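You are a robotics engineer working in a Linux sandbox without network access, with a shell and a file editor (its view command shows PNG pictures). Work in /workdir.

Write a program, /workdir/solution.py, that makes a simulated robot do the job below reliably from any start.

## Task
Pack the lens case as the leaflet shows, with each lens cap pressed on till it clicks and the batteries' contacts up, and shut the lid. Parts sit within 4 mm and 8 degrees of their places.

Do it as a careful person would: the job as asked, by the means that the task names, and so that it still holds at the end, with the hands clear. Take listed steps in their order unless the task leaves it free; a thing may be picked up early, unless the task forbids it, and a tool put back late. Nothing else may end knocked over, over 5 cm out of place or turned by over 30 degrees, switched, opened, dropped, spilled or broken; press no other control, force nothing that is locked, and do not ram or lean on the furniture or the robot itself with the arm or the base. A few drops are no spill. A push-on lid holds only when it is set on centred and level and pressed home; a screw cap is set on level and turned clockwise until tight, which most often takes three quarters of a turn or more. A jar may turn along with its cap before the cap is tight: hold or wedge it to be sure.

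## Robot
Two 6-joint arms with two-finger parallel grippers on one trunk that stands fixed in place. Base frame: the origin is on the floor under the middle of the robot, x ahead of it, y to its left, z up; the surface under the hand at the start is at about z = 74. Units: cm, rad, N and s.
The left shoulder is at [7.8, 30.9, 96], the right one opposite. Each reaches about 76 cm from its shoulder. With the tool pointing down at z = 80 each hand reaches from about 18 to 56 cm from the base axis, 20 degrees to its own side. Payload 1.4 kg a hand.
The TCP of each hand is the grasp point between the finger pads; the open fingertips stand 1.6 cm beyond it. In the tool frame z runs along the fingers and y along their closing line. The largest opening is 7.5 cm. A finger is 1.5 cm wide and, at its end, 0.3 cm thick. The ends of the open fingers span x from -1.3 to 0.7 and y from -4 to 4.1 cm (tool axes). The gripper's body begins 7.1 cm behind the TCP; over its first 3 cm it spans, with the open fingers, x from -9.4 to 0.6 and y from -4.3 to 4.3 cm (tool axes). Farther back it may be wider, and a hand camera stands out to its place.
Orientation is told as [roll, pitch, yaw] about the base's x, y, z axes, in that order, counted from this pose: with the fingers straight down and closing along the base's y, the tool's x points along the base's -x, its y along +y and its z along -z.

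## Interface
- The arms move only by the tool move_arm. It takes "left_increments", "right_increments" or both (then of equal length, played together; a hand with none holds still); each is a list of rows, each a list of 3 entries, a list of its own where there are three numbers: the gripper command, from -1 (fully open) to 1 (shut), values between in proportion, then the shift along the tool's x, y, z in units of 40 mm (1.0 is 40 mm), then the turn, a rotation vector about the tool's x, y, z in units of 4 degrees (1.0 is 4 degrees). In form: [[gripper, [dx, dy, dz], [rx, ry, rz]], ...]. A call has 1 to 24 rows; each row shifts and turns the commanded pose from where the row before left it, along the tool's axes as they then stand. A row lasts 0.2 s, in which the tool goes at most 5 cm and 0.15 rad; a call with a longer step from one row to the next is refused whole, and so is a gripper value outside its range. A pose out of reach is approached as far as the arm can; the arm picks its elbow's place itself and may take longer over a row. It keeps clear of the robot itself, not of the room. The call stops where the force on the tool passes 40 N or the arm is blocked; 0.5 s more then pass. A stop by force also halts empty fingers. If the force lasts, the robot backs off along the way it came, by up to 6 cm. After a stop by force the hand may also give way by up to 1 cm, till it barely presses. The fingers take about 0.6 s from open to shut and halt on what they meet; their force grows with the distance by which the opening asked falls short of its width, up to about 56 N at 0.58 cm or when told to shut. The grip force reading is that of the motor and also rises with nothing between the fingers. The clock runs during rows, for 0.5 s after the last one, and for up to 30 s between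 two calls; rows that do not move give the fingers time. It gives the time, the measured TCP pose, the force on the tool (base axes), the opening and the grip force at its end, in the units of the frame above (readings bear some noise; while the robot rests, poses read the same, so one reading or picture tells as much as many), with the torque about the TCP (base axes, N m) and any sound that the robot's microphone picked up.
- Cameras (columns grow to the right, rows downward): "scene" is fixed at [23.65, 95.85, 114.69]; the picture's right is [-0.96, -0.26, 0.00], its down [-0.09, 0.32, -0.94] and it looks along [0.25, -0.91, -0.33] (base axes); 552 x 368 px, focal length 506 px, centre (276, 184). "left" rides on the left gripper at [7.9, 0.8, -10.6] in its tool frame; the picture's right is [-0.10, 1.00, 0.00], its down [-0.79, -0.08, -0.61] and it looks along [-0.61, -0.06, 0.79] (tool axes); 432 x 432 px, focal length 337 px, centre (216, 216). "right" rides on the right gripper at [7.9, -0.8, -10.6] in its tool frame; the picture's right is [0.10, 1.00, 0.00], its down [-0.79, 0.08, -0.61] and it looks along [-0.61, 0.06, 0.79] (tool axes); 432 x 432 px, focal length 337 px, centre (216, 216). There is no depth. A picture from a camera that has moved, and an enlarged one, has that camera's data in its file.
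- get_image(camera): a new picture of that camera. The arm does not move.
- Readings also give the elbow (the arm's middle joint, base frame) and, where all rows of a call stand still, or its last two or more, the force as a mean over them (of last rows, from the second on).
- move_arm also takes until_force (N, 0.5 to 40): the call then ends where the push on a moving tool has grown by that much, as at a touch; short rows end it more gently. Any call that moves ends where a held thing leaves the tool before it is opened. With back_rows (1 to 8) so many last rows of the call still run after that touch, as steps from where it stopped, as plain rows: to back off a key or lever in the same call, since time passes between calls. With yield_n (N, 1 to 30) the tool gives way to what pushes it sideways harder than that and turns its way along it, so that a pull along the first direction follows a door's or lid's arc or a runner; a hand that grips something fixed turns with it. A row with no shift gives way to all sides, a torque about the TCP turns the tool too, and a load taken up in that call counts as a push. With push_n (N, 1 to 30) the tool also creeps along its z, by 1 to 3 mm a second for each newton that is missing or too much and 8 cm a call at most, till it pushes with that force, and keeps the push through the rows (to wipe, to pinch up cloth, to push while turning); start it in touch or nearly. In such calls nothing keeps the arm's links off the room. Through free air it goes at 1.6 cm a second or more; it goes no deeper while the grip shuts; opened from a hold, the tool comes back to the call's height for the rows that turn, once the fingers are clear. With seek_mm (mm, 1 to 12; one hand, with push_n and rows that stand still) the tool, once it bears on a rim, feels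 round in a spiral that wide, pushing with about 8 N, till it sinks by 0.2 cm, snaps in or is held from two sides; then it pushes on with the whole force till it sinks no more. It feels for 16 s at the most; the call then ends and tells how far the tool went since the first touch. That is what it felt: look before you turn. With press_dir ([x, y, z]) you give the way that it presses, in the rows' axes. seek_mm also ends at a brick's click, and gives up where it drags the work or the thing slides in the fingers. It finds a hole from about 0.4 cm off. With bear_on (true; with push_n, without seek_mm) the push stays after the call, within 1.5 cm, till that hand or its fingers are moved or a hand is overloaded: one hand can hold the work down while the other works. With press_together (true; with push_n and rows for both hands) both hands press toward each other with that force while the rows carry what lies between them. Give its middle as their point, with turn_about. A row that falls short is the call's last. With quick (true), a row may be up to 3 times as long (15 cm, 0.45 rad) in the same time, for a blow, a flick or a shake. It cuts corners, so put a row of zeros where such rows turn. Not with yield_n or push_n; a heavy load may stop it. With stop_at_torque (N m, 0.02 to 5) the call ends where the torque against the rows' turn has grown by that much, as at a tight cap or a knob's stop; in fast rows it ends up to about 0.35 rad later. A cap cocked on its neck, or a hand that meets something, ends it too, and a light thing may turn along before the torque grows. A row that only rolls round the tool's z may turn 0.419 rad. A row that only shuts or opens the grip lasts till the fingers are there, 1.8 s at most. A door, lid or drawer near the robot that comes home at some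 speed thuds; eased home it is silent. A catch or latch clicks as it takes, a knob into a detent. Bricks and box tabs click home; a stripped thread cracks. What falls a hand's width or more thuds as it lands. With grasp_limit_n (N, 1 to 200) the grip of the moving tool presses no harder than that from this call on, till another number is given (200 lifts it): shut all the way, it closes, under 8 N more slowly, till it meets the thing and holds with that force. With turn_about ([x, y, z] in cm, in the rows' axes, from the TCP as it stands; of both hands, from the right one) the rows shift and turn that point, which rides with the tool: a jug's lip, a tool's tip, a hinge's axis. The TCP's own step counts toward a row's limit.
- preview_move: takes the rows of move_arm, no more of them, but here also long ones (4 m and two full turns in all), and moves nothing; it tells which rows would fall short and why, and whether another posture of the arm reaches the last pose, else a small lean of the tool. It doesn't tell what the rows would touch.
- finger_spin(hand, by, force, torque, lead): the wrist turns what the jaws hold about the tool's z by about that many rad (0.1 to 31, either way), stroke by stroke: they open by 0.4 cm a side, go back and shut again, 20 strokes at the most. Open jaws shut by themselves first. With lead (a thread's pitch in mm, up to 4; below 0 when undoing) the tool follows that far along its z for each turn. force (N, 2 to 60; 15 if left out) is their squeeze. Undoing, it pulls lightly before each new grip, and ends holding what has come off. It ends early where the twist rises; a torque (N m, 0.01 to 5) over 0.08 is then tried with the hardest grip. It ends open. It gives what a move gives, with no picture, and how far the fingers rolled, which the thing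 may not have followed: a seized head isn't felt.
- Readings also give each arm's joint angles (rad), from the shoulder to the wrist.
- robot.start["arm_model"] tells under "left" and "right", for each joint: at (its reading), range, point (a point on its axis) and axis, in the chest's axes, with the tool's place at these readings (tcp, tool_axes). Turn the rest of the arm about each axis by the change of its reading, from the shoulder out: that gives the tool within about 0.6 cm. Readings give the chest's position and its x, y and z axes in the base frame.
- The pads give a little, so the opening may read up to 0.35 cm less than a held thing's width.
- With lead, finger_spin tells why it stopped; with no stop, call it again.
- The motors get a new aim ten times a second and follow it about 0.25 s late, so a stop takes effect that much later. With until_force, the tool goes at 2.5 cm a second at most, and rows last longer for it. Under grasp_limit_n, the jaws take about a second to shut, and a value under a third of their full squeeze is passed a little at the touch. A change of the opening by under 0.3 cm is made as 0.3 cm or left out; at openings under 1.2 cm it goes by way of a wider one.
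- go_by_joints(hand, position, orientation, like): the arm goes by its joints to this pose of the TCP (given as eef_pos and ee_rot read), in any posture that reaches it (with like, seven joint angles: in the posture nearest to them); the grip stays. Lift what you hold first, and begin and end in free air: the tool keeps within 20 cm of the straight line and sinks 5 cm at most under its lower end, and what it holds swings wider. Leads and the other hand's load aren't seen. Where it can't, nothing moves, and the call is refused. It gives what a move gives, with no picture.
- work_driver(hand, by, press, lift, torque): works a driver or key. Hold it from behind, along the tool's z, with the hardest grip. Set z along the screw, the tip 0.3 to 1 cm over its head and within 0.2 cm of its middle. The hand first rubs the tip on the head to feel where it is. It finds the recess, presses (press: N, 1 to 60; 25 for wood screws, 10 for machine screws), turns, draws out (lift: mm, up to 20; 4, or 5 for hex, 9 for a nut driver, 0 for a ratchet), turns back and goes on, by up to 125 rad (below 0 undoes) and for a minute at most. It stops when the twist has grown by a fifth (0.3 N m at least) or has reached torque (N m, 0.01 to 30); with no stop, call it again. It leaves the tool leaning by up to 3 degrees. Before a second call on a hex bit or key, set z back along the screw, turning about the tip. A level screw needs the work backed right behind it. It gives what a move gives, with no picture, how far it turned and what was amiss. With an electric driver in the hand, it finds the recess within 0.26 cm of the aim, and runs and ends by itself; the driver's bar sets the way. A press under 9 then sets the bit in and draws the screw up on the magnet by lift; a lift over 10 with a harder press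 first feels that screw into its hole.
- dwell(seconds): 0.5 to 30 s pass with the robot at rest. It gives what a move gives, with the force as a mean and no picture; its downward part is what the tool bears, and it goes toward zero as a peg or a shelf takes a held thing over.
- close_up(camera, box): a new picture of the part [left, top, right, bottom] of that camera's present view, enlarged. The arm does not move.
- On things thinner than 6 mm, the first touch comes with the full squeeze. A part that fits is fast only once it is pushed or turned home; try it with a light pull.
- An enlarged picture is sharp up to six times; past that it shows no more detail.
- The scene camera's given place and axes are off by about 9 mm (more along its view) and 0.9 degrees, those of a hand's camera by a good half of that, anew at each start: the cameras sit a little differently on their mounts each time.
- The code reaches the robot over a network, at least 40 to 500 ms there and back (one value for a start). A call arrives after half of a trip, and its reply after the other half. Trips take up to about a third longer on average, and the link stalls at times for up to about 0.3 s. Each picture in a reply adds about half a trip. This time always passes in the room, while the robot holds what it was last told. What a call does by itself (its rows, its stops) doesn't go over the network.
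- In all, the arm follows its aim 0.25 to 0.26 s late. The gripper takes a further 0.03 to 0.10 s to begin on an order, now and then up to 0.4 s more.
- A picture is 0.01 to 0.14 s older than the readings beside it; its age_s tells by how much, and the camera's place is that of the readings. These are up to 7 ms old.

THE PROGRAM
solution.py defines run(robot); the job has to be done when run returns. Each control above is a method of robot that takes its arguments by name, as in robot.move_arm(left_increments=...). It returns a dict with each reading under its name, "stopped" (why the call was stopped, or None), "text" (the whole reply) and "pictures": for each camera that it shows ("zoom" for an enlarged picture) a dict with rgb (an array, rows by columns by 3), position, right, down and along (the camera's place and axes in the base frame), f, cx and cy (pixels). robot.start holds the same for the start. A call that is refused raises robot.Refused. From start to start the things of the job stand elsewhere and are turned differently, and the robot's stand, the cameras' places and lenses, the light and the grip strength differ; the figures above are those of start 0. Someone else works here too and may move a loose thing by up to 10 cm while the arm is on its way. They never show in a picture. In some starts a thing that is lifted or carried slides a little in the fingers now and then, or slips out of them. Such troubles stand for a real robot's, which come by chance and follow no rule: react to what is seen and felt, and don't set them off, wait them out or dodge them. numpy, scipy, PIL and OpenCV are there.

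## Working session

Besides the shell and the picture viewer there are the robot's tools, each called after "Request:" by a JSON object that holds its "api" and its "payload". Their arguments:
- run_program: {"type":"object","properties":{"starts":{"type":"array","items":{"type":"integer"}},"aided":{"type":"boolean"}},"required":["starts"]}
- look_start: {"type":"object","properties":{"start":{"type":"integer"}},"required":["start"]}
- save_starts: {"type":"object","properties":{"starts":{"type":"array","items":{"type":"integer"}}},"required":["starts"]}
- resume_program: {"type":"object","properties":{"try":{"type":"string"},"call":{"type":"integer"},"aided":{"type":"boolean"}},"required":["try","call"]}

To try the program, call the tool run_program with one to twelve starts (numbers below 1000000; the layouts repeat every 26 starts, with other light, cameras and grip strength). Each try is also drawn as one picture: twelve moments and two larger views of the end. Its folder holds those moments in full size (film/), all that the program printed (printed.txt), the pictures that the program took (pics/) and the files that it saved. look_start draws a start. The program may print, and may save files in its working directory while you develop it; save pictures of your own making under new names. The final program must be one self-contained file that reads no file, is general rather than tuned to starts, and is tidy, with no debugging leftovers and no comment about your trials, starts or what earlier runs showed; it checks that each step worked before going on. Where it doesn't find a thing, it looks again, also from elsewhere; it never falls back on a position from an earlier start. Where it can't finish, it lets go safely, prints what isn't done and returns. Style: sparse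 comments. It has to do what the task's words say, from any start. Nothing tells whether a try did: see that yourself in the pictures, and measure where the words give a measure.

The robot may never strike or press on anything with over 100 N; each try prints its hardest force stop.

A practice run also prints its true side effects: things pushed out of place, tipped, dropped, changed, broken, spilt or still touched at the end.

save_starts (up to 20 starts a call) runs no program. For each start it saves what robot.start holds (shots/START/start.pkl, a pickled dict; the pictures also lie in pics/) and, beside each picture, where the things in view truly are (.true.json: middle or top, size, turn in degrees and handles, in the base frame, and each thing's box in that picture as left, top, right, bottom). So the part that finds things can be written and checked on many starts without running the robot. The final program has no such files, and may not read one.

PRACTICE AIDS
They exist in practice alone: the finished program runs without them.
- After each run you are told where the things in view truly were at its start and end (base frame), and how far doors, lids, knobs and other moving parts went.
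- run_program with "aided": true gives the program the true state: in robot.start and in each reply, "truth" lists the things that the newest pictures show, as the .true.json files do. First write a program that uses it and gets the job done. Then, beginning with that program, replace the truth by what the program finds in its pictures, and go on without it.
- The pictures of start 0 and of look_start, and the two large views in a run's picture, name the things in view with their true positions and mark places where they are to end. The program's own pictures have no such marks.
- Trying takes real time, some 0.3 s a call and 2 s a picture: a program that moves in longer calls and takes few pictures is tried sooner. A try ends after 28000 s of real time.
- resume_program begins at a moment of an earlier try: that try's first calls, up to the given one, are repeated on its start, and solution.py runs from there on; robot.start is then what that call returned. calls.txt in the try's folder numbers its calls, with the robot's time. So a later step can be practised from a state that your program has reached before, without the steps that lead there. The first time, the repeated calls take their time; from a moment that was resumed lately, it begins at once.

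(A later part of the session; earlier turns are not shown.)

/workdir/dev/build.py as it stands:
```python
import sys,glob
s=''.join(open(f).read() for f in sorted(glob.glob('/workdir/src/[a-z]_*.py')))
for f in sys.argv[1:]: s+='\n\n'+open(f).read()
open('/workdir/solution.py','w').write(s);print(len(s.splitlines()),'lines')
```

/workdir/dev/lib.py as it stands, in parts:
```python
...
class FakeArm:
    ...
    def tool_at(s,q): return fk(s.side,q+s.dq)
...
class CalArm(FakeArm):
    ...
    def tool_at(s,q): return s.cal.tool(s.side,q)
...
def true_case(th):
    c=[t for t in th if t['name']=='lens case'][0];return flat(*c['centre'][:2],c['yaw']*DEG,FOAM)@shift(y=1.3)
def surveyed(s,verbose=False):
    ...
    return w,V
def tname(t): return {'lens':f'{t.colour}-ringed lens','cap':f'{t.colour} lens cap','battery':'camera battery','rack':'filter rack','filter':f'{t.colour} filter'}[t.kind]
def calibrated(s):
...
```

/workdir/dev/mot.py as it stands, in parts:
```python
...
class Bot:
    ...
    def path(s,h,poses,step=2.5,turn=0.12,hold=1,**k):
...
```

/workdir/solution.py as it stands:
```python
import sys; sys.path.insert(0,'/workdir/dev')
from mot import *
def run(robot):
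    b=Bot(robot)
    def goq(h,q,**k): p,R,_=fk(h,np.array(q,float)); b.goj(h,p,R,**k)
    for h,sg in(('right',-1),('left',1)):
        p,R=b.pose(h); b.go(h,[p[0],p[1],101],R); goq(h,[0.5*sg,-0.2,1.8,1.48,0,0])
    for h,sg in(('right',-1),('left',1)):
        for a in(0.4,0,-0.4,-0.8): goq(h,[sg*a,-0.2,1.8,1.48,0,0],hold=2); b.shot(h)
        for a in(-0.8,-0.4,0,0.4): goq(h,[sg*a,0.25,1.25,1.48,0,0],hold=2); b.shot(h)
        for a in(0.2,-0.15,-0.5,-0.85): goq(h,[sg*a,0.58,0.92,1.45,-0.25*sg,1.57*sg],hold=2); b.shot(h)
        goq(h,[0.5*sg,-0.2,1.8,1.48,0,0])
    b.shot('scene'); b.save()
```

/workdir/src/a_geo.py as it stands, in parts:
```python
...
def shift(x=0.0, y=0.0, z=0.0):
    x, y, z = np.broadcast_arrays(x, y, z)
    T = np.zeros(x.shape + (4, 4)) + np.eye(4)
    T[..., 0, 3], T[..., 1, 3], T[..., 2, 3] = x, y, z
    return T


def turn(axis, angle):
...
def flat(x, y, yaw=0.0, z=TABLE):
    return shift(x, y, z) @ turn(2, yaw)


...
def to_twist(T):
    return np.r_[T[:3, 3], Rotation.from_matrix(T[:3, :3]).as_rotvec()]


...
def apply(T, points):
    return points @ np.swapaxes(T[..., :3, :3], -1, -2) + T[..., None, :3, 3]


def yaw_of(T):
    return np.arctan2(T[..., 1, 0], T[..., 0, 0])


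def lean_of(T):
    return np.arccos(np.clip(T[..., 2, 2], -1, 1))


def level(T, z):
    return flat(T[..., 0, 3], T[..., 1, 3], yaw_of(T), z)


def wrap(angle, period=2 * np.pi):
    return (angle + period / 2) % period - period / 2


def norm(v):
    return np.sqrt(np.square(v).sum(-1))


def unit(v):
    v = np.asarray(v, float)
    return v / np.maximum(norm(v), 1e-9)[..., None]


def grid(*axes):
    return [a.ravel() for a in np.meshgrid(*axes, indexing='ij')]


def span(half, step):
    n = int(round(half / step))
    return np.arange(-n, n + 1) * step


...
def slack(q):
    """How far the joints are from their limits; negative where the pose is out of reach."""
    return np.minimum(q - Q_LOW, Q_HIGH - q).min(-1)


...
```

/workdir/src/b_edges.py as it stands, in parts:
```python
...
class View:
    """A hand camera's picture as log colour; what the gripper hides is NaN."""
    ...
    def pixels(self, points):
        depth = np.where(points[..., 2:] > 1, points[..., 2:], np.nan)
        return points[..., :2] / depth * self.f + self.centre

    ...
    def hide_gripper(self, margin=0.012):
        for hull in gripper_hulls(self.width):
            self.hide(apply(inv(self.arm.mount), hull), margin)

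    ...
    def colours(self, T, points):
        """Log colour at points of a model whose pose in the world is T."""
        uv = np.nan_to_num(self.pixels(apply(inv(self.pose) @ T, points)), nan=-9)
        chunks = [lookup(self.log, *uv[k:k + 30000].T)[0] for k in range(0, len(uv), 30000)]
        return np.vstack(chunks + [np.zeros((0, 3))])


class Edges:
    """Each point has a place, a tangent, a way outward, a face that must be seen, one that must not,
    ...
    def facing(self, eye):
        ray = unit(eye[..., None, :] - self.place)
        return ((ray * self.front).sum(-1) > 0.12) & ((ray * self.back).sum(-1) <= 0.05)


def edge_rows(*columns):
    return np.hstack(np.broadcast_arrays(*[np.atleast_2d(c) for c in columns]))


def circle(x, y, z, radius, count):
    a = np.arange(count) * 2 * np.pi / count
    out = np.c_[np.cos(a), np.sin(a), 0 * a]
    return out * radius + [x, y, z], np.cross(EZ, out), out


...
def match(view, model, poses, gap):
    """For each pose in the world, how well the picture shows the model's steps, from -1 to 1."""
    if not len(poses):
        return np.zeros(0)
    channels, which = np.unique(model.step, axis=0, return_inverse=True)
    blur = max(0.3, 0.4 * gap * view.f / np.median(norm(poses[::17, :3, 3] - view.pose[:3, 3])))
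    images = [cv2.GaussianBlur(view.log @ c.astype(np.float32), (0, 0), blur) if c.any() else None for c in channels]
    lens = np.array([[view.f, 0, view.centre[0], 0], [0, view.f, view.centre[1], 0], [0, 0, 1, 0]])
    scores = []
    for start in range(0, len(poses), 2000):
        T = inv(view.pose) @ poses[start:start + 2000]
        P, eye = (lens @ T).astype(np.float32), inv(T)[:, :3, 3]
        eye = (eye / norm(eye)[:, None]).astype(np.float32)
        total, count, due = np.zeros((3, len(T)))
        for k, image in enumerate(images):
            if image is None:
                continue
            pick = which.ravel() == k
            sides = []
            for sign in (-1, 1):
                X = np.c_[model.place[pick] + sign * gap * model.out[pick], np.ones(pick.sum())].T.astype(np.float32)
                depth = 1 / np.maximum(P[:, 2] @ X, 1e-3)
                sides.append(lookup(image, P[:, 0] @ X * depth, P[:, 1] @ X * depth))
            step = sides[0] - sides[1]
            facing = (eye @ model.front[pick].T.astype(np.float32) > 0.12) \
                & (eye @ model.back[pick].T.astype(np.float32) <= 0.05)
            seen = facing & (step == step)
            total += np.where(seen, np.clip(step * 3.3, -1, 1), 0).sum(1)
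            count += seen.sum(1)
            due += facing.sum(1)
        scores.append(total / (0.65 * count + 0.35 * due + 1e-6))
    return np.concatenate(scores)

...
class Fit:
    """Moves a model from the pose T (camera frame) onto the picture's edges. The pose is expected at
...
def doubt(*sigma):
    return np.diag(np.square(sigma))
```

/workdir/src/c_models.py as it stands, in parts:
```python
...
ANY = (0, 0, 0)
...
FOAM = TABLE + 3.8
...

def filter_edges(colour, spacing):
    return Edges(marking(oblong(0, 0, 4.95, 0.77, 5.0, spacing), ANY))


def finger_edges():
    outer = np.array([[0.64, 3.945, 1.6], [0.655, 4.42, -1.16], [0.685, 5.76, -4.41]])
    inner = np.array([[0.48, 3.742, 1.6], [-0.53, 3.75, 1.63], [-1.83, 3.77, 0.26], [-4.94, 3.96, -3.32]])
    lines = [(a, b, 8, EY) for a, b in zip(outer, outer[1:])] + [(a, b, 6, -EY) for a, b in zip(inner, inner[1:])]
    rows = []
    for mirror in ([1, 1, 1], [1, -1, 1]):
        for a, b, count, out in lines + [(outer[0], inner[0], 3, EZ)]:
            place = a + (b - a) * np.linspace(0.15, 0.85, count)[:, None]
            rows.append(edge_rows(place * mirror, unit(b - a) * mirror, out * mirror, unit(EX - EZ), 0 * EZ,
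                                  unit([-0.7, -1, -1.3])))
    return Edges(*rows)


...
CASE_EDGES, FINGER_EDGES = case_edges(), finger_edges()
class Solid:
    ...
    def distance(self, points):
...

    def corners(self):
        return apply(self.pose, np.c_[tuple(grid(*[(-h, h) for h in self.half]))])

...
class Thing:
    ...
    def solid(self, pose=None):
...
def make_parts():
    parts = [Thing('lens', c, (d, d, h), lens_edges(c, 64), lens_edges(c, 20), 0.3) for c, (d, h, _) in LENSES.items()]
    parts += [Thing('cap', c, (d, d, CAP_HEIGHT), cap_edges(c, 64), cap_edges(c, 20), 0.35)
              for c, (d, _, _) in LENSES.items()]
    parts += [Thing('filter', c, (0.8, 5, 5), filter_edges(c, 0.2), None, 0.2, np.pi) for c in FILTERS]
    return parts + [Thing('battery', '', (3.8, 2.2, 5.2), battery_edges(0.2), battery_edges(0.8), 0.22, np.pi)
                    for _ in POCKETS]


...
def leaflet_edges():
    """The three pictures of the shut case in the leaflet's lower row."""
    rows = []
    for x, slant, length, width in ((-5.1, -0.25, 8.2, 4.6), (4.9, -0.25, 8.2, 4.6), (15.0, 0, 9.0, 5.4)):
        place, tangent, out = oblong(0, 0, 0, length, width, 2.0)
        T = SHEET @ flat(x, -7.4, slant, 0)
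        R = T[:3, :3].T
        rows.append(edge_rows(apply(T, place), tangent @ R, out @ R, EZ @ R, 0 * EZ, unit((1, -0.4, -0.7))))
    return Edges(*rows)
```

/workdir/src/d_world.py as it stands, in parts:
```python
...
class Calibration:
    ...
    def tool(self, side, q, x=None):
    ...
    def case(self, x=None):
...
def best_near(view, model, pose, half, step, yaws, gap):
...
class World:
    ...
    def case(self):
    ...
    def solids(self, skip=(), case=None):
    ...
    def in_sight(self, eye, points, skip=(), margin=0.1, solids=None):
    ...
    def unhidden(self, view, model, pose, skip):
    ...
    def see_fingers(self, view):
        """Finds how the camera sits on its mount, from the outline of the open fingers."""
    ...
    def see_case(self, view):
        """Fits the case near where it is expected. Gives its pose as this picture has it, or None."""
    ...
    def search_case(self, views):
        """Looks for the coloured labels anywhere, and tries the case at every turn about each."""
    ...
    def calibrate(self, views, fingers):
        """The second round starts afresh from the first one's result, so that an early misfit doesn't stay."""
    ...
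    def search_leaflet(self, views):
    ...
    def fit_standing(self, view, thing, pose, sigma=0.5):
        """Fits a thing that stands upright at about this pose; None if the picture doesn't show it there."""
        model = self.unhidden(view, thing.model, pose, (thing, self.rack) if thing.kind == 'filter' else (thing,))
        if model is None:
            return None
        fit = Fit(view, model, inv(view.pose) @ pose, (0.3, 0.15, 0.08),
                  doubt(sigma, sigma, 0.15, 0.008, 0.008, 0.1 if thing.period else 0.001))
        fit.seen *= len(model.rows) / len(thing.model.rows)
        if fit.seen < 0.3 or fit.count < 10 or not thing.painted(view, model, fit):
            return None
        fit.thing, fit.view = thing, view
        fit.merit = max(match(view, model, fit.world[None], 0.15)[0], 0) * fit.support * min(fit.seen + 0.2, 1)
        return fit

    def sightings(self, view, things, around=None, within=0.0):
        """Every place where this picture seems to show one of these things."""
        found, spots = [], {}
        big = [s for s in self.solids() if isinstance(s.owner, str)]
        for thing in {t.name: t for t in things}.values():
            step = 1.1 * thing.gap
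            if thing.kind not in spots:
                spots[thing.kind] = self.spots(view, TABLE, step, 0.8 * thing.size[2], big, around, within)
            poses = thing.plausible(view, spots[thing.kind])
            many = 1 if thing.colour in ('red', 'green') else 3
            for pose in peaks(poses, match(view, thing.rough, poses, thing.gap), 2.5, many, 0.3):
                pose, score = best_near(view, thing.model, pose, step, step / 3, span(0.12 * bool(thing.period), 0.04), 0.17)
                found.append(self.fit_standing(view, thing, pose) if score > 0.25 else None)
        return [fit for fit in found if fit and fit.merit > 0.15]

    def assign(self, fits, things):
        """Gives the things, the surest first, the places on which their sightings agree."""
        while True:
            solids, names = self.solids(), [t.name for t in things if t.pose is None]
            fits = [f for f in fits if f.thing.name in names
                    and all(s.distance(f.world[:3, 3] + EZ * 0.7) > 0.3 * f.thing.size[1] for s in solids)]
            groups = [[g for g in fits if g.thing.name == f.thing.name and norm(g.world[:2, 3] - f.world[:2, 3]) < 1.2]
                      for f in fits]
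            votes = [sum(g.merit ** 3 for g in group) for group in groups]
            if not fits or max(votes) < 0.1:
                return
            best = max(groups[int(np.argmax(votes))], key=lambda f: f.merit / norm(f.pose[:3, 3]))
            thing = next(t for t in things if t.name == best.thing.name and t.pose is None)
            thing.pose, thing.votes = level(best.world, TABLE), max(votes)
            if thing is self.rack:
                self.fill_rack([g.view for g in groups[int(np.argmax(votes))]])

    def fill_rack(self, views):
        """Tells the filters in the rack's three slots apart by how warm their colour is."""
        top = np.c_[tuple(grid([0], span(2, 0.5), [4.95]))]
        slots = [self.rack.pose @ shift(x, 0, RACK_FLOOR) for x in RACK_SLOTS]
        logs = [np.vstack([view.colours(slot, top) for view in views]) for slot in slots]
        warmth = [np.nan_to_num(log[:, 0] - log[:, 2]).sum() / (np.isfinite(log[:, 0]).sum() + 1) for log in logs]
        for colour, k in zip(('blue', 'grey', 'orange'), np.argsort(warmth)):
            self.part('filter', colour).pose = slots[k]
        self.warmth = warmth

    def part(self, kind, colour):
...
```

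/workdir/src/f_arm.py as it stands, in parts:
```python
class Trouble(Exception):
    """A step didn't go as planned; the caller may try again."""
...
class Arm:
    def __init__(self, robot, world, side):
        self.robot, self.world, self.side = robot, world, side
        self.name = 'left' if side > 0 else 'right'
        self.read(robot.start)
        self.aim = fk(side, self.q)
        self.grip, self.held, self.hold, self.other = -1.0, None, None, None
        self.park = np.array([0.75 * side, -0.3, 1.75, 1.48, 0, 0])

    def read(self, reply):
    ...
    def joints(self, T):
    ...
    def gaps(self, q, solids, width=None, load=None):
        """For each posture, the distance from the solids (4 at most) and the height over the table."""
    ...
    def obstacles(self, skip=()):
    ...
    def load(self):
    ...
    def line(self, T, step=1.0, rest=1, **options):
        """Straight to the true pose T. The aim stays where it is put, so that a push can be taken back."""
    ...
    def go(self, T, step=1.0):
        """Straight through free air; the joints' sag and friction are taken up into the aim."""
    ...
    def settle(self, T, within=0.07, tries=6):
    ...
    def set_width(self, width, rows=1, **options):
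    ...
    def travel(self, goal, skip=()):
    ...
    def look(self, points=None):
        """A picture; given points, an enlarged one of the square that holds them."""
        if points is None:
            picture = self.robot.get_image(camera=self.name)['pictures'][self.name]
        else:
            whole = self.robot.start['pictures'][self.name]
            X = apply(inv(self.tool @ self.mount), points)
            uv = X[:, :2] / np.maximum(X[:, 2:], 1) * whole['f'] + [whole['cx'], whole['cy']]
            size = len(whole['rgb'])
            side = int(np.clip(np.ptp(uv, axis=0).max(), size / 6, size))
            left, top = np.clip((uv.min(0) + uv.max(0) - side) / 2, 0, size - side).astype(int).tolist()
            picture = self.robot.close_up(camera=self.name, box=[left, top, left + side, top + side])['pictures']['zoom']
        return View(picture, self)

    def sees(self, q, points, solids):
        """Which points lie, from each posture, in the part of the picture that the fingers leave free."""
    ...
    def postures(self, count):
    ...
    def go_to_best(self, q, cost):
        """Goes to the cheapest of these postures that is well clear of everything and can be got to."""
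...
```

```bash
cd /workdir; python - <<'E'
p='src/b_edges.py';s=open(p).read()
i=s.index("    images = [");j=s.index("    lens = np.array")
s=s[:i]+"    images = [cv2.GaussianBlur(view.log @ c.astype(np.float32) if c.any() else view.log, (0, 0), blur) for c in channels]\n"+s[j:]
s=s.replace("""            if image is None:
                continue
""","")
s=s.replace("            step = sides[0] - sides[1]\n","            step = sides[0] - sides[1] if image.ndim == 2 else 0.6 * norm(sides[0] - sides[1]) - 0.05\n")
open(p,'w').write(s)
p='src/c_models.py';s=open(p).read()
i=s.index("def filter_edges");j=s.index("def finger_edges")
s=s[:i]+'''def box_edges(size, spacing):
    """All twelve edges of a box, each seen while one of its two faces is."""
    rows, axes, half = [], np.eye(3), np.array(size) / 2
    for k, first, second in zip(*grid(range(3), (-1, 1), (-1, 1))):
        a, b = first * axes[k - 1], second * axes[k - 2]
        count = int(max(size[k] / spacing, 7))
        place = (a + b + EZ + axes[k] * np.linspace(-0.8, 0.8, count)[:, None]) * half - 0.02 * (a + b)
        rows += [edge_rows(place, axes[k], unit(a + b), front, back, ANY) for front, back in ((a, 0 * a), (b, a))]
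    return Edges(*rows)


'''+s[j:]
s=s.replace("filter_edges(c, 0.2), None","box_edges((0.8, 5, 5), 0.3), None")
open(p,'w').write(s)
E
cat > src/g_look.py <<'E'


# Finding things.

SWEEP = [(heading, *joints) for headings, joints in (((0.4, 0, -0.4, -0.8), (-0.2, 1.8, 1.48, 0, 0)),
                                                     ((-0.8, -0.4, 0, 0.4), (0.25, 1.25, 1.48, 0, 0)),
                                                     ((0.2, -0.15, -0.5, -0.85), (0.58, 0.92, 1.45, -0.25, 1.57)))
         for heading in headings]
CELLS = np.c_[tuple(grid(np.arange(23, 78, 2.5), np.arange(-55, 56, 2.5), [TABLE + 1.4]))]


class Lookout:
    def __init__(self, robot):
        self.world = World()
        self.arms = [Arm(robot, self.world, side) for side in (-1, 1)]
        self.arms[0].other, self.arms[1].other = self.arms[::-1]

    def use(self, arm):
        if norm((arm.other.q - arm.other.park) * LEVER) > 4:
            arm.other.travel(arm.other.park)

    def whole_view(self, arm):
        view = arm.look()
        view.hide_gripper()
        return view

    def close_view(self, arm, solid, margin):
        view = arm.look(apply(solid.pose, np.c_[tuple(grid(*[(-h, h) for h in solid.half + [margin, margin, 0]]))]))
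        view.hide_gripper()
        return view

    def survey(self):
        world, views, fingers = self.world, [], []
        for arm in self.arms:
            arm.go(shift(z=max(102 - arm.tool[2, 3], 0)) @ arm.tool, 2.5)
        for arm in self.arms:
            self.use(arm)
            own = []
            for q in SWEEP:
                arm.travel(np.array(q) * [arm.side, 1, 1, 1, arm.side, arm.side])
                own.append(arm.look())
            fingers.append(copy.copy(own[0]))
            fingers[-1].log = np.mean([view.log for view in own], 0)
            world.see_fingers(fingers[-1])
            for view in own:
                view.hide_gripper()
            views += own
        if not (world.search_case(views[::2]) or world.search_case(views[1::2])):
            raise Trouble('the case was not found')
        world.calibrate(views, fingers)
        world.search_leaflet(views)
        for arm in self.arms[::-1]:
            self.use(arm)
            for roll in (-1.0, 0.0, 1.0):
                views += self.view_of(arm, apply(world.case, CASE_EDGES.place[::5]), ('case',), 30, roll)
        world.calibrate(views, fingers)
        world.search_leaflet(views)
        self.search([t for t in world.parts if t.kind != 'filter'] + [world.rack], views)

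    def view_of(self, arm, points, skip, distance, roll=None):
        """Moves to where the points show well and takes a picture: a list of one view, or of none."""
        q, middle = arm.postures(6000), points.mean(0)
        q = q[arm.sees(q, middle[None], [])[:, 0]]
        ray = (arm.tool_at(q) @ arm.mount)[:, :3, 3] - middle
        shown = arm.sees(q, points, self.world.solids(skip)).mean(1)
        cost = 12 * (1 - shown) + np.abs(norm(ray) - distance) / 5 + np.abs(np.arccos(unit(ray)[:, 2]) - 0.45) * 4
        cost += norm((q - arm.q) * LEVER) / 40 if roll is None else 2 * np.abs(q[:, 5] - roll) + np.abs(q[:, 4])
        return [self.whole_view(arm)] if arm.go_to_best(q, np.where(shown > 0.25, cost, np.inf)) else []

    def cover(self, view):
        eye = view.pose[:3, 3]
        shown = np.isfinite(view.colours(shift(), CELLS)[:, 0]) & self.world.in_sight(eye, CELLS, margin=1.0)
        return shown * np.clip((55 - norm(CELLS - eye)) / 25, 0, 0.8)

    def search(self, things, views=(), near=None):
        """Looks from ever new places, at what has been seen least, until the things are found and confirmed."""
        world, fits, views = self.world, [], list(views)
        wanted = np.ones(len(CELLS)) if near is None else 0.03 + (norm(CELLS[:, :2] - near[:2]) < 12)
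        wanted = wanted * np.clip((76 - np.minimum(*[norm(CELLS[:, :2] - [6, y]) for y in (30, -30)])) / 8, 0, 1)
        for _ in range(25):
            for view in views:
                fits += world.sightings(view, [t for t in things if t.pose is None])
                wanted *= 1 - self.cover(view)
            for thing, votes in world.assign(fits, things):
                place = thing.pose[:2, 3]
                if votes < 0.9 and not self.confirm(thing):
                    thing.pose, fits = None, [f for f in fits if f.thing.name != thing.name
                                              or norm(f.world[:2, 3] - place) > 1.5]
            if all(t.pose is not None for t in things):
                return True
            wanted *= np.min([s.distance(CELLS) for s in world.solids()], 0) > 1
            views = self.view_most(wanted)
        return False

    def view_most(self, wanted):
        big, options = [s for s in self.world.solids() if isinstance(s.owner, str)], []
        cells = np.argsort(-wanted)[:250]
        for arm in self.arms:
            if arm.held is None:
                q = arm.postures(3000)
                q = q[(arm.gaps(q, arm.obstacles()) > [3, 8.5]).all(1)]
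                reach = norm(CELLS[cells] - (arm.tool_at(q) @ arm.mount)[:, None, :3, 3])
                gain = (arm.sees(q, CELLS[cells], big) * np.clip((55 - reach) / 25, 0, 0.8)) @ wanted[cells]
                options.append((gain.max() * (1.3 if norm(arm.q - arm.park) > 0.2 else 1), arm, q, gain))
        _, arm, q, gain = max(options, key=lambda option: option[0])
        self.use(arm)
        return [self.whole_view(arm)] if arm.go_to_best(q, -gain) else []

    def confirm(self, thing):
        arms = sorted(self.arms, key=lambda arm: -arm.side * thing.pose[1, 3])
        for arm in (arms[0], arms[0] if abs(thing.pose[1, 3]) > 20 else arms[1]):
            self.use(arm)
            if self.view_of(arm, thing.solid().corners(), (thing,), 24) and self.inspect(arm, thing):
                return True
        return False

    def inspect(self, arm, thing, within=1.2):
        """Refines a standing thing's pose from an enlarged picture; False if it isn't there."""
        view = self.close_view(arm, thing.solid(), within)
        fit = self.world.refit(view, thing, thing.pose, within)
        if fit is None or fit.merit < 0.35:
            return False
        thing.pose = level(fit.world, fit.world[2, 3])
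        return True
E
python - <<'E'
p='/workdir/src/d_world.py';s=open(p).read()
s=s.replace('''        """Gives the things, the surest first, the places on which their sightings agree."""
''','''        """Gives the things, the surest first, the places on which their sightings agree; yields each with its votes."""
        fits = list(fits)
''')
s=s.replace('''            thing.pose, thing.votes = level(best.world, TABLE), max(votes)
            if thing is self.rack:
                self.fill_rack([g.view for g in groups[int(np.argmax(votes))]])
''','''            thing.pose = level(best.world, TABLE)
            yield thing, max(votes)
            fits = [f for f in fits if f not in group]
            if thing is self.rack and thing.pose is not None:
                self.fill_rack([f.view for f in group])
''')
s=s.replace('''            best = max(groups[int(np.argmax(votes))], key=''','''            group = groups[int(np.argmax(votes))]
            best = max(group, key=''')
s=s.replace("        self.warmth = warmth\n","")
s=s.replace('''    def sightings(''','''    def refit(self, view, thing, pose, within):
        model = self.unhidden(view, thing.model, pose, (thing,))
        if model is None:
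            return None
        for step in (within / 7, within / 30):
            pose, _ = best_near(view, model, pose, 7 * step, step, span(step * bool(thing.period), step / 4), max(step, 0.1))
        return self.fit_standing(view, thing, pose)

    def sightings(''')
s=s.replace("(thing, self.rack) if thing.kind == 'filter' else (thing,))","(thing,))")
open(p,'w').write(s)
E
cat > dev/dbg.py <<'E'
# ---- development appendix ----
import time as _time, pickle as _pickle, traceback as _tb, os as _os
np.set_printoptions(precision=2,suppress=True,linewidth=200)
class Spy:
    def __init__(s,r): s.r=r;s.start=r.start;s.Refused=r.Refused;s.n=0;s.t=0;s.truth={};s.last=r.start;s.note(r.start)
    def note(s,x):
        s.now=x.get('truth') or getattr(s,'now',[])
        new={}
        for t in x.get('truth') or []: new.setdefault(t['name'],[]).append(t)
        for n,l in new.items():
            s.truth[n]=l+[o for o in s.truth.get(n,[]) if n=='camera battery' and len(l)<2 and norm(np.subtract(o['centre'],l[0]['centre']))>3][:1]
    def __getattr__(s,name):
        def f(**k):
            x=getattr(s.r,name)(**k);s.n+=1;s.t=x.get('t',s.t);s.note(x)
            if 't' in x: s.last=x
            for l in x['text'].splitlines():
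                if any(w in l.lower() for w in('sound','heard','click','thud','left the','slip')): log('TEXT',l[:200])
            if x.get('stopped'): log('STOP',x['stopped'][:130])
            if x.get('pictures'): s.pic=list(x['pictures'].values())[0]
            return x
        return f
SPY=None;JOB=None
def log(*a): print(f'[{SPY.n} {SPY.t:.0f}s]',*a,flush=True)
def tname(t): return {'lens':f'{t.colour}-ringed lens','cap':f'{t.colour} lens cap','battery':'camera battery','rack':'filter rack','filter':f'{t.colour} filter'}[t.kind]
def true_case():
    c=SPY.truth['lens case'][0];return flat(*c['centre'][:2],c['yaw']*DEG,FOAM)@shift(y=1.3)
def true_poses(t): return [flat(*x['centre'][:2],x['yaw']*DEG,x['foot_top_z'][0]) for x in SPY.truth.get(tname(t),[])]
def true_err(t):
    if t.pose is None: return 'none'
    if not true_poses(t) or 'lens case' not in SPY.truth: return '?'
    G=JOB.world.case@inv(true_case());return round(float(min(norm((G@P)[:2,3]-t.pose[:2,3]) for P in true_poses(t))),2)
_vi=View.__init__
def _v(s,p,a): _vi(s,p,a);s.rgb=np.asarray(p['rgb']);s.n=SPY.n
View.__init__=_v
def snap(v,items,tag):
    im=np.ascontiguousarray((255*(v.rgb/255.)**.7).astype(np.uint8));im[np.isnan(v.log[...,0])&(np.indices(im.shape[:2]).sum(0)%12==0)]=0
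    for m,T,idx in items:
        for pts,col in((m.place[m.facing(inv(T)[:3,3])],(255,0,255)),(m.place[idx] if len(idx) else m.place[:0],(0,255,255))):
            uv=v.pixels(apply(T,pts))
            for p in uv[np.isfinite(uv[:,0])]:
                if abs(p).max()<3000: cv2.circle(im,(int((p[0]-.5)*16),int((p[1]-.5)*16)),14,col,-1,16,4)
    cv2.putText(im,f'{v.n} {tag}',(4,424),0,0.5,(255,255,0),1,16);_os.makedirs('dbg',exist_ok=True);cv2.imwrite(f'dbg/{v.n:04d}_{tag.split()[0]}.jpg',im[...,::-1])
_fi=Fit.__init__
def _f(s,view,model,*a,**k): _fi(s,view,model,*a,**k);s.model=model;view.last=s
Fit.__init__=_f
def traced(cls,name,after):
    old=getattr(cls,name)
    def new(s,*a,**k):
        r=old(s,*a,**k);after(s,r,*a,**k);return r
    setattr(cls,name,new)
def _refit(s,r,view,thing,pose,within):
    f=getattr(view,'last',None);tag=f'refit {thing.name} '+(f'm{r.merit:.2f} s{r.support:.2f} moved {r.world[:3,3]-pose[:3,3]}' if r else 'NONE')
    snap(view,[(f.model,f.pose,f.index)] if f else [],tag);log(tag)
traced(World,'refit',_refit)
E
cat > dev/x1.py <<'E'
def run(robot):
    global SPY,JOB
    SPY=Spy(robot);JOB=j=Lookout(SPY);t0=_time.process_time()
    try: j.survey()
    except Exception: _tb.print_exc()
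    log('cpu',round(_time.process_time()-t0),'leaflet',j.world.leaflet is not None,[(t.name,true_err(t)) for t in j.world.parts+[j.world.rack] if not isinstance(true_err(t),float) or true_err(t)>0.6])
    _pickle.dump((j.world.calibration.x,j.world.calibration.P,j.world.leaflet,[t.pose for t in j.world.parts+[j.world.rack]],SPY.truth,SPY.n),open('world.pkl','wb'))
E
python dev/build.py dev/dbg.py dev/x1.py; python -c "
import sys;sys.path.insert(0,'dev')
from lib import *
print(fk(1,np.array([0.75,-0.3,1.75,1.48,0,0])))"
```

```text
1225 lines
[[ -0.715  -0.682   0.154  19.575]
 [ -0.666   0.732   0.143  42.646]
 [ -0.21    0.     -0.978 105.69 ]
 [  0.      0.      0.      1.   ]]
```

Request:
{"api": "run_program", "payload": {"starts": [0,23], "aided": true}}

```text
start 0: the program ran to its end; ended at 61 s after 53 calls; force stops 0; side effects: none; picture: runs/012_start0/film.png
truly, at the start (base frame, cm): lens case middle [34.4, -3.1, 75.9], turned -90.0 degrees; red-ringed lens middle [36.9, 20.3, 76.4], turned 43.0 degrees; yellow-ringed lens middle [46.4, 35.8, 76.6], turned 146.0 degrees; green-ringed lens middle [58.6, 9.1, 76.7], turned 87.0 degrees; white-ringed lens middle [35.4, 31.4, 76.9], turned 76.0 degrees; orange filter middle [53.9, 16.2, 77.1], turned -80.0 degrees; blue filter middle [52.5, 24.5, 77.1], turned -80.0 degrees; grey filter middle [53.2, 20.4, 77.1], turned -80.0 degrees; camera battery middle [30.3, -32.7, 76.6], turned 4.0 degrees; camera battery middle [36.5, -28.0, 76.6], turned -14.0 degrees; red lens cap middle [30.6, -43.9, 74.7], turned -62.0 degrees; green lens cap middle [45.1, -40.7, 74.7], turned -172.0 degrees; white lens cap middle [59.1, -17.1, 74.7], turned 5.0 degrees; lens case lid middle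 [50.3, -3.0, 85.5], turned to 108.0 degrees (shut 0.0, open 108.0); filter rack middle [53.2, 20.4, 75.0], turned -80.0 degrees
truly, at the end (base frame, cm): lens case middle [34.4, -3.1, 75.9], turned -90.0 degrees; red-ringed lens middle [36.9, 20.3, 76.4], turned 43.0 degrees; yellow-ringed lens middle [46.4, 35.8, 76.6], turned 146.0 degrees; green-ringed lens middle [58.6, 9.1, 76.7], turned 87.0 degrees; white-ringed lens middle [35.4, 31.4, 76.9], turned 76.0 degrees; orange filter middle [53.9, 16.2, 77.1], turned -80.0 degrees; blue filter middle [52.5, 24.5, 77.1], turned -80.0 degrees; grey filter middle [53.2, 20.4, 77.1], turned -80.0 degrees; camera battery middle [30.3, -32.7, 76.6], turned 4.0 degrees; camera battery middle [36.5, -28.0, 76.6], turned -14.0 degrees; red lens cap middle [30.6, -43.9, 74.7], turned -62.0 degrees; green lens cap middle [45.1, -40.7, 74.7], turned -172.0 degrees; lens case lid middle [50.3, -3.0, 85.5], turned to 108.0 degrees (shut 0.0, open 108.0); filter rack middle [53.2, 20.4, 75.0], turned -80.0 degrees
truly, parts that move: lens case lid turns from 0 (shut) to 108 (open) degrees: 108 at the start, 108 to 108 on the way, 108 at the end
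Traceback (most recent call last):
  File "solution.py", line 1222, in run
    try: j.survey()
         ~~~~~~~~^^
  File "solution.py", line 1084, in survey
    if not (world.search_case(views[::2]) or world.search_case(views[1::2])):
            ~~~~~~~~~~~~~~~~~^^^^^^^^^^^^
  File "solution.py", line 677, in search_case
    for colour, at in (('green', (LENSES['green'][2], 0.7)), ('blue', (FILTERS['blue'][0], -7.34))):
                                                                       ~~~~~~~~~~~~~~~^^^
TypeError: 'float' object is not subscriptable
[53 61s] cpu 1 leaflet False [('red lens', 'none'), ('yellow lens', 'none'), ('green lens', 'none'), ('white lens', 'none'), ('red cap', 'none'), ('yellow cap', 'none'), ('green cap', 'none'), ('white cap', 'none'), ('orange filter', 'none'), ('blue filter', 'none'), ('grey filter', 'none'), ('battery', 'none'), ('battery', 'none'), ('rack', 'none')]

start 23: the program ran to its end; ended at 64 s after 53 calls; force stops 0; side effects: none; picture: runs/012_start23/film.png
truly, at the start (base frame, cm): lens case middle [65.5, 4.4, 75.9], turned 82.0 degrees; red-ringed lens middle [31.4, 30.2, 76.4], turned 152.0 degrees; yellow-ringed lens middle [46.1, 46.0, 76.6], turned -173.0 degrees; green-ringed lens middle [42.8, 23.1, 76.7], turned 34.0 degrees; white-ringed lens middle [26.7, 19.3, 76.9], turned 121.0 degrees; orange filter middle [52.2, 27.2, 77.1], turned -118.0 degrees; blue filter middle [56.1, 34.6, 77.1], turned -118.0 degrees; grey filter middle [54.2, 30.9, 77.1], turned -118.0 degrees; camera battery middle [42.8, -26.8, 76.6], turned -68.0 degrees; camera battery middle [63.1, -17.9, 76.6], turned 79.0 degrees; yellow lens cap middle [44.7, 6.9, 74.7], turned 88.0 degrees; green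 lens cap middle [36.4, -16.7, 74.7], turned 141.0 degrees; white lens cap middle [52.6, -21.1, 74.7], turned 60.0 degrees; lens case lid middle [49.7, 6.5, 85.5], turned to 108.0 degrees (shut 0.0, open 108.0); filter rack middle [54.2, 30.9, 75.0], turned -118.0 degrees
truly, at the end (base frame, cm): lens case middle [65.5, 4.4, 75.9], turned 82.0 degrees; red-ringed lens middle [31.4, 30.2, 76.4], turned 152.0 degrees; yellow-ringed lens middle [46.1, 46.0, 76.6], turned -173.0 degrees; green-ringed lens middle [42.8, 23.1, 76.7], turned 34.0 degrees; white-ringed lens middle [26.7, 19.3, 76.9], turned 121.0 degrees; orange filter middle [52.2, 27.2, 77.1], turned -118.0 degrees; blue filter middle [56.1, 34.6, 77.1], turned -118.0 degrees; grey filter middle [54.2, 30.9, 77.1], turned -118.0 degrees; camera battery middle [42.8, -26.8, 76.6], turned -68.0 degrees; camera battery middle [63.1, -17.9, 76.6], turned 79.0 degrees; red lens cap middle [60.2, -31.8, 74.7], turned -117.0 degrees; yellow lens cap middle [44.7, 6.9, 74.7], turned 88.0 degrees; green lens cap middle [36.4, -16.7, 74.7], turned 141.0 degrees; white lens cap middle [52.6, -21.1, 74.7], turned 60.0 degrees; lens case lid middle [49.7, 6.5, 85.5], turned to 108.0 degrees (shut 0.0, open 108.0); filter rack middle [54.2, 30.9, 75.0], turned -118.0 degrees
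truly, parts that move: lens case lid turns from 0 (shut) to 108 (open) degrees: 108 at the start, 108 to 108 on the way, 108 at the end
Traceback (most recent call last):
  File "solution.py", line 1222, in run
    try: j.survey()
         ~~~~~~~~^^
  File "solution.py", line 1084, in survey
    if not (world.search_case(views[::2]) or world.search_case(views[1::2])):
            ~~~~~~~~~~~~~~~~~^^^^^^^^^^^^
  File "solution.py", line 677, in search_case
    for colour, at in (('green', (LENSES['green'][2], 0.7)), ('blue', (FILTERS['blue'][0], -7.34))):
                                                                       ~~~~~~~~~~~~~~~^^^
TypeError: 'float' object is not subscriptable
[53 64s] cpu 1 leaflet False [('red lens', 'none'), ('yellow lens', 'none'), ('green lens', 'none'), ('white lens', 'none'), ('red cap', 'none'), ('yellow cap', 'none'), ('green cap', 'none'), ('white cap', 'none'), ('orange filter', 'none'), ('blue filter', 'none'), ('grey filter', 'none'), ('battery', 'none'), ('battery', 'none'), ('rack', 'none')]
```

```bash
cd /workdir; sed -i "s/FILTERS\['blue'\]\[0\]/FILTERS['blue']/" src/d_world.py; python dev/build.py dev/dbg.py dev/x1.py; python -m pyflakes solution.py 2>&1 | head; ls runs/012_start0/pics | head -4; df -h /workdir | tail -1; du -sh runs
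```

```text
1225 lines
python3.13: No module named pyflakes
000_left.json
000_left.png
000_right.json
000_right.png
/dev/vda        252G  2.4G   79G   3% /
814M	runs
```

Request:
{"api": "run_program", "payload": {"starts": [0,23], "aided": true}}

```text
start 0: the program ran to its end; ended at 146 s after 81 calls; force stops 0; side effects: none; picture: runs/013_start0/film.png
truly, at the start (base frame, cm): lens case middle [34.4, -3.1, 75.9], turned -90.0 degrees; red-ringed lens middle [36.9, 20.3, 76.4], turned 43.0 degrees; yellow-ringed lens middle [46.4, 35.8, 76.6], turned 146.0 degrees; green-ringed lens middle [58.6, 9.1, 76.7], turned 87.0 degrees; white-ringed lens middle [35.4, 31.4, 76.9], turned 76.0 degrees; orange filter middle [53.9, 16.2, 77.1], turned -80.0 degrees; blue filter middle [52.5, 24.5, 77.1], turned -80.0 degrees; grey filter middle [53.2, 20.4, 77.1], turned -80.0 degrees; camera battery middle [30.3, -32.7, 76.6], turned 4.0 degrees; camera battery middle [36.5, -28.0, 76.6], turned -14.0 degrees; red lens cap middle [30.6, -43.9, 74.7], turned -62.0 degrees; green lens cap middle [45.1, -40.7, 74.7], turned -172.0 degrees; white lens cap middle [59.1, -17.1, 74.7], turned 5.0 degrees; lens case lid middle [50.3, -3.0, 85.5], turned to 108.0 degrees (shut 0.0, open 108.0); filter rack middle [53.2, 20.4, 75.0], turned -80.0 degrees
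truly, at the end (base frame, cm): lens case middle [34.4, -3.1, 75.9], turned -90.0 degrees; red-ringed lens middle [36.9, 20.3, 76.4], turned 43.0 degrees; yellow-ringed lens middle [46.4, 35.8, 76.6], turned 146.0 degrees; green-ringed lens middle [58.6, 9.1, 76.7], turned 87.0 degrees; white-ringed lens middle [35.4, 31.4, 76.9], turned 76.0 degrees; orange filter middle [53.9, 16.2, 77.1], turned -80.0 degrees; blue filter middle [52.5, 24.5, 77.1], turned -80.0 degrees; grey filter middle [53.2, 20.4, 77.1], turned -80.0 degrees; camera battery middle [30.3, -32.7, 76.6], turned 4.0 degrees; camera battery middle [36.5, -28.0, 76.6], turned -14.0 degrees; red lens cap middle [30.6, -43.9, 74.7], turned -62.0 degrees; yellow lens cap middle [53.5, -7.1, 74.7], turned -154.0 degrees; green lens cap middle [45.1, -40.7, 74.7], turned -172.0 degrees; white lens cap middle [59.1, -17.1, 74.7], turned 5.0 degrees; lens case lid middle [50.3, -3.0, 85.5], turned to 108.0 degrees (shut 0.0, open 108.0)
truly, parts that move: lens case lid turns from 0 (shut) to 108 (open) degrees: 108 at the start, 108 to 108 on the way, 108 at the end
[70 124s] refit white lens m0.68 s0.85 moved [ 0.04 -0.07  0.19]
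[74 131s] refit red cap m0.84 s0.84 moved [0.13 0.24 0.09]
[78 137s] refit green lens m0.50 s0.63 moved [-0.22 -0.42  0.02]
[81 146s] cpu 33 leaflet True []

start 23: the program ran to its end; ended at 148 s after 75 calls; force stops 0; side effects: none; picture: runs/013_start23/film.png
truly, at the start (base frame, cm): lens case middle [65.5, 4.4, 75.9], turned 82.0 degrees; red-ringed lens middle [31.4, 30.2, 76.4], turned 152.0 degrees; yellow-ringed lens middle [46.1, 46.0, 76.6], turned -173.0 degrees; green-ringed lens middle [42.8, 23.1, 76.7], turned 34.0 degrees; white-ringed lens middle [26.7, 19.3, 76.9], turned 121.0 degrees; orange filter middle [52.2, 27.2, 77.1], turned -118.0 degrees; blue filter middle [56.1, 34.6, 77.1], turned -118.0 degrees; grey filter middle [54.2, 30.9, 77.1], turned -118.0 degrees; camera battery middle [42.8, -26.8, 76.6], turned -68.0 degrees; camera battery middle [63.1, -17.9, 76.6], turned 79.0 degrees; yellow lens cap middle [44.7, 6.9, 74.7], turned 88.0 degrees; green lens cap middle [36.4, -16.7, 74.7], turned 141.0 degrees; white lens cap middle [52.6, -21.1, 74.7], turned 60.0 degrees; lens case lid middle [49.7, 6.5, 85.5], turned to 108.0 degrees (shut 0.0, open 108.0); filter rack middle [54.2, 30.9, 75.0], turned -118.0 degrees
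truly, at the end (base frame, cm): lens case middle [65.5, 4.4, 75.9], turned 82.0 degrees; red-ringed lens middle [31.4, 30.2, 76.4], turned 152.0 degrees; yellow-ringed lens middle [46.1, 46.0, 76.6], turned -173.0 degrees; green-ringed lens middle [42.8, 23.1, 76.7], turned 34.0 degrees; white-ringed lens middle [26.7, 19.3, 76.9], turned 121.0 degrees; orange filter middle [52.2, 27.2, 77.1], turned -118.0 degrees; blue filter middle [56.1, 34.6, 77.1], turned -118.0 degrees; grey filter middle [54.2, 30.9, 77.1], turned -118.0 degrees; camera battery middle [42.8, -26.8, 76.6], turned -68.0 degrees; red lens cap middle [60.2, -31.8, 74.7], turned -117.0 degrees; yellow lens cap middle [44.7, 6.9, 74.7], turned 88.0 degrees; green lens cap middle [36.4, -16.7, 74.7], turned 141.0 degrees; white lens cap middle [52.6, -21.1, 74.7], turned 60.0 degrees; lens case lid middle [49.7, 6.5, 85.5], turned to 108.0 degrees (shut 0.0, open 108.0); filter rack middle [54.2, 30.9, 75.0], turned -118.0 degrees
truly, parts that move: lens case lid turns from 0 (shut) to 108 (open) degrees: 108 at the start, 108 to 108 on the way, 108 at the end
[72 144s] refit red lens m0.50 s0.72 moved [-0.12 -0.27  0.09]
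[75 148s] refit white lens m0.61 s0.72 moved [-0.06 -0.22  0.18]
[75 148s] cpu 37 leaflet True []
```

```bash
cd /workdir; cat > src/h_plan.py <<'E'


# Choosing grips. A grip is the tool's pose in the part's frame; grips are tabled by yaw and by tilt of the hand.

TILTS = np.radians(np.arange(-16, 57, 8))
BITE = {'lens': 1.05, 'cap': 1.05, 'filter': 1.2, 'battery': 1.4}
SQUEEZE = {'lens': 35, 'cap': 25, 'filter': 20, 'battery': 30}
DEPTH = {'lens': 3.2, 'filter': 3.2, 'battery': 3.2}


def grips(part):
    yaws = np.arange(0, 2 * np.pi - 0.01, np.pi / 2 if part.period else np.pi / 10)
    pad = part.size[2] - BITE[part.kind] + 0.5 * np.cos(TILTS) + 0.65 * np.abs(np.sin(TILTS))
    return turn(2, yaws)[:, None] @ shift(z=pad) @ turn(1, -TILTS) @ DOWN @ shift(z=-1.1)


def breadth(part, grip):
    if part.period:
        return np.abs(grip[..., :2, 1]) @ part.size[:2]
    return part.size[0] - 0.5 * (part.kind == 'lens') + 0 * grip[..., 0, 0]


def hover(tool, height):
    """The tool drawn back, halfway between straight up and along its fingers."""
    way = EZ - tool[..., :3, 2]
    return shift(*np.moveaxis(way / way[..., 2:] * np.asarray(height)[..., None], -1, 0)) @ tool


def hover_height(tool):
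    return np.maximum(TABLE + 8.6 - tool[..., 2, 3], 3.5)


def strain(arm, stations, solids, width):
    """How awkward it is to work through each column of tool poses; infinite where it can't be done."""
    q = arm.joints(np.array(stations))
    room, cost = slack(q).min(0), np.full(q.shape[1:-1], np.inf)
    for opening in np.unique(np.round(width, 1)):
        rows = (room > 0.02) & (np.round(width, 1) == opening)
        if rows.any():
            gap, height = np.moveaxis(arm.gaps(q[:, rows], solids, opening).min(0), -1, 0)
            cost[rows] = np.where((gap > 0.3) & (height > 0.2), 0.5 / np.clip(gap, 0.3, 2), np.inf)
    tilt = np.arccos(np.clip(-stations[0][..., 2, 2], -1, 1))
    return cost + 0.06 / (np.abs(room) + 0.04) + (tilt / 0.6) ** 2 + 0.4 * q[0, ..., 4] ** 2 + 0.12 * q[0, ..., 5] ** 2


def pick_strain(arm, part, pose, solids):
    tool = pose @ grips(part)
    stations = [tool, shift(z=2.5) @ tool] + [hover(tool, k * hover_height(tool)) for k in (0.5, 1)]
    return strain(arm, stations, solids, np.minimum(breadth(part, grips(part)) + 1.7, 7.5))


def place_strain(arm, part, pose, solids):
    tool = pose @ grips(part)
    rise = 3.0 if part.kind == 'cap' else 6.6
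    return strain(arm, [shift(z=k * rise) @ tool for k in (0, 0.5, 1)], solids, breadth(part, grips(part)) + 1.0)


def best_pair(part, picks, places):
    """The cheapest grip and the turn of the part in its place: (cost, grip, angle)."""
    count = len(picks)
    total = picks[:, None] + places[None]
    if part.period:
        total[(np.arange(count)[:, None] + np.arange(count)) % 2 == 1] = np.inf
    pick, place, tilt = np.unravel_index(total.argmin(), total.shape)
    return total.min(), grips(part)[pick, tilt], (place - pick) * 2 * np.pi / count
E
cat > src/i_hands.py <<'E'


# Taking things and putting them in.

class Hands(Lookout):
    def seat(self, part):
        """Where the part is to end, in the case's frame."""
        if part.kind == 'battery':
            return shift(POCKETS[[p for p in self.world.parts if p.kind == 'battery'].index(part)], POCKET_Y, -DEPTH['battery'])
        if part.kind == 'filter':
            return shift(FILTERS[part.colour], SLOT_Y, -DEPTH['filter'])
        _, height, x = LENSES[part.colour]
        return shift(x, WELL_Y, (height - NOSE) * (part.kind == 'cap') - DEPTH['lens'])

    def pick(self, arm, part, grip):
        self.use(arm)
        across = breadth(part, grip)
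        arm.set_width(min(across + 1.7, 7.5), grasp_limit_n=SQUEEZE[part.kind])
        tool = part.pose @ grip
        arm.travel(arm.joints(hover(tool, hover_height(tool))))
        if not self.inspect(arm, part):
            raise Trouble(f'the {part.name} is not where it was')
        tool = part.pose @ grip
        arm.go(hover(tool, BITE[part.kind] + 0.5))
        arm.settle(hover(tool, BITE[part.kind] + 0.5), 0.2)
        arm.go(tool, 0.6)
        arm.settle(tool, 0.1)
        arm.set_width(0, 6)
        log('gripped', arm.width, across)
        arm.held, arm.hold = part, inv(arm.tool) @ part.pose
        arm.go(shift(z=2.5) @ arm.tool, 0.5)
        self.check_hold(arm)

    def check_hold(self, arm):
        part = arm.held
        view = self.close_view(arm, part.solid(arm.tool @ arm.hold), 0.6)
        view.tool
        R = np.kron(np.eye(2), arm.hold[:3, :3])
        spread = R.T @ doubt(0.2, 0.15, 0.2, 0.02, 0.04, 0.03) @ R
        fit = Fit(view, part.model, inv(arm.mount) @ arm.hold, (0.4, 0.25, 0.12, 0.06), spread)
        new = arm.mount @ fit.pose
        snap(view, [(fit.model, fit.pose, fit.index)], f'hold s{fit.support:.2f} n{fit.count}')
        log('hold', part.name, f's{fit.support:.2f} n{fit.count}', 'change', new[:3, 3] - arm.hold[:3, 3], to_twist(new @ inv(arm.hold))[3:] / DEG,
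            'centre', (new @ shift(z=part.size[2] - 0.5))[:3, 3], 'lean', round(lean_of(arm.tool @ new) / DEG, 1))
        arm.hold = new

    def tool_for(self, arm, pose, turned):
        """The tool's pose that puts the held part at pose; a round part may be turned to suit the hand."""
        tool = pose @ inv(arm.hold)
        error = wrap(yaw_of(turned @ turn(2, np.pi / 2)) - yaw_of(tool @ turn(2, np.pi / 2)))
        return pose @ turn(2, error - wrap(error, arm.held.period) if arm.held.period else error) @ inv(arm.hold)

    def insert(self, arm, part, planned):
        world, seat = self.world, self.seat(part)
        depth = NOSE if part.kind == 'cap' else DEPTH[part.kind]
        case = world.case
        target = lambda up: shift(z=up) @ self.tool_for(arm, case @ seat, planned)
        arm.travel(arm.joints(target(3.0 if part.kind == 'cap' else 6.6)))
        for up in (depth + 1.5, depth + 0.5):
            view = self.whole_view(arm)
            seen = world.see_case(view)
            snap(view, [(view.last.model, view.last.pose, view.last.index)], f'case s{view.last.support:.2f}')
            log('case', None if seen is None else to_twist(inv(case) @ seen) * [1, 1, 1, 57, 57, 57])
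            case = world.case if seen is None else seen
            self.check_hold(arm)
            arm.go(target(up))
            n = SPY.n
            arm.settle(target(up), 0.06 if up < depth + 1 else 0.2)
            log('settled', SPY.n - n, (arm.tool - target(up))[:3, 3])
        self.report(arm, part)
        for up in np.arange(depth - 0.3, -1.3, -0.6):
            done = not arm.line(target(up), 0.4, until_force=12 if part.kind != 'cap' else 30)
            log('down', round(up, 1), (inv(case @ seat) @ arm.tool @ arm.hold)[:3, 3], arm.force)
            if done:
                break
        self.report(arm, part)
        arm.set_width(arm.width + 1.0, 2)
        arm.held, part.pose, part.packed = None, world.case @ seat, True
        arm.go(shift(z=4) @ arm.tool)
        self.report(arm, part)

    def report(self, arm, part):
        view = arm.look()
        P = min([inv(true_case() @ self.seat(part)) @ P for P in true_poses(part)], key=lambda P: norm(P[:3, 3]))
        log('TRUE', part.name, P[:3, 3], 'yaw', round(wrap(yaw_of(P), np.pi) / DEG), [t['tilt'] for t in SPY.truth[tname(part)]])

    def direct(self, part):
        world, options = self.world, []
        solids = world.solids((part, world.part('lens', part.colour) if part.kind == 'cap' else None)) + STAND
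        for arm in self.arms:
            goal = world.case @ self.seat(part)
            cost, grip, angle = best_pair(part, pick_strain(arm, part, part.pose, solids), place_strain(arm, part, goal, solids))
            options.append((cost, arm, grip, goal @ turn(2, angle) @ grip))
        return min(options, key=lambda option: option[0])
E
sed -i "s/            whole = self.robot.start\['pictures'\]\[self.name\]/            whole = self.lens/; s/^        self.park = /        self.lens = robot.start['pictures'][self.name]\n        self.park = /" src/f_arm.py
cat >> dev/dbg.py <<'E'
def save_state(j,fn=None):
    w=j.world;_pickle.dump(dict(x=w.calibration.x,P=w.calibration.P,leaflet=w.leaflet,lid=w.lid,things=[(t.pose,t.packed) for t in w.parts+[w.rack]],truth=SPY.truth,n=SPY.n,
        lens={a.name:a.lens for a in j.arms},grip=[a.grip for a in j.arms]),open(fn or f'state{SPY.n}.pkl','wb'));log('saved state')
def load_state(cls,robot,fn):
    global SPY,JOB
    S=_pickle.load(open(fn,'rb'));SPY=Spy(robot);SPY.start=dict(robot.start,pictures=S['lens']);SPY.n=S['n'];SPY.truth=S['truth'];JOB=j=cls(SPY);w=j.world
    w.calibration.x,w.calibration.P,w.leaflet,w.lid,w.case_known=S['x'],S['P'],S['leaflet'],S['lid'],True
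    for t,(p,k) in zip(w.parts+[w.rack],S['things']): t.pose,t.packed=p,k
    for a,g in zip(j.arms,S['grip']): a.grip=g
    return j
E
cat > dev/x2.py <<'E'
def run(robot):
    global SPY,JOB
    SPY=Spy(robot);JOB=j=Hands(SPY)
    try:
        j.survey();save_state(j)
        for k in (0,1,4,5,8,11):
            p=j.world.parts[k];cost,arm,grip,planned=j.direct(p);log('PLAN',p.name,round(cost,2),arm.name,np.degrees(np.arccos(-grip[2,2])).round())
            if cost<99:
                j.pick(arm,p,grip);j.insert(arm,p,planned)
    except Exception: _tb.print_exc()
E
python dev/build.py dev/dbg.py dev/x2.py
```

```text
1398 lines
```

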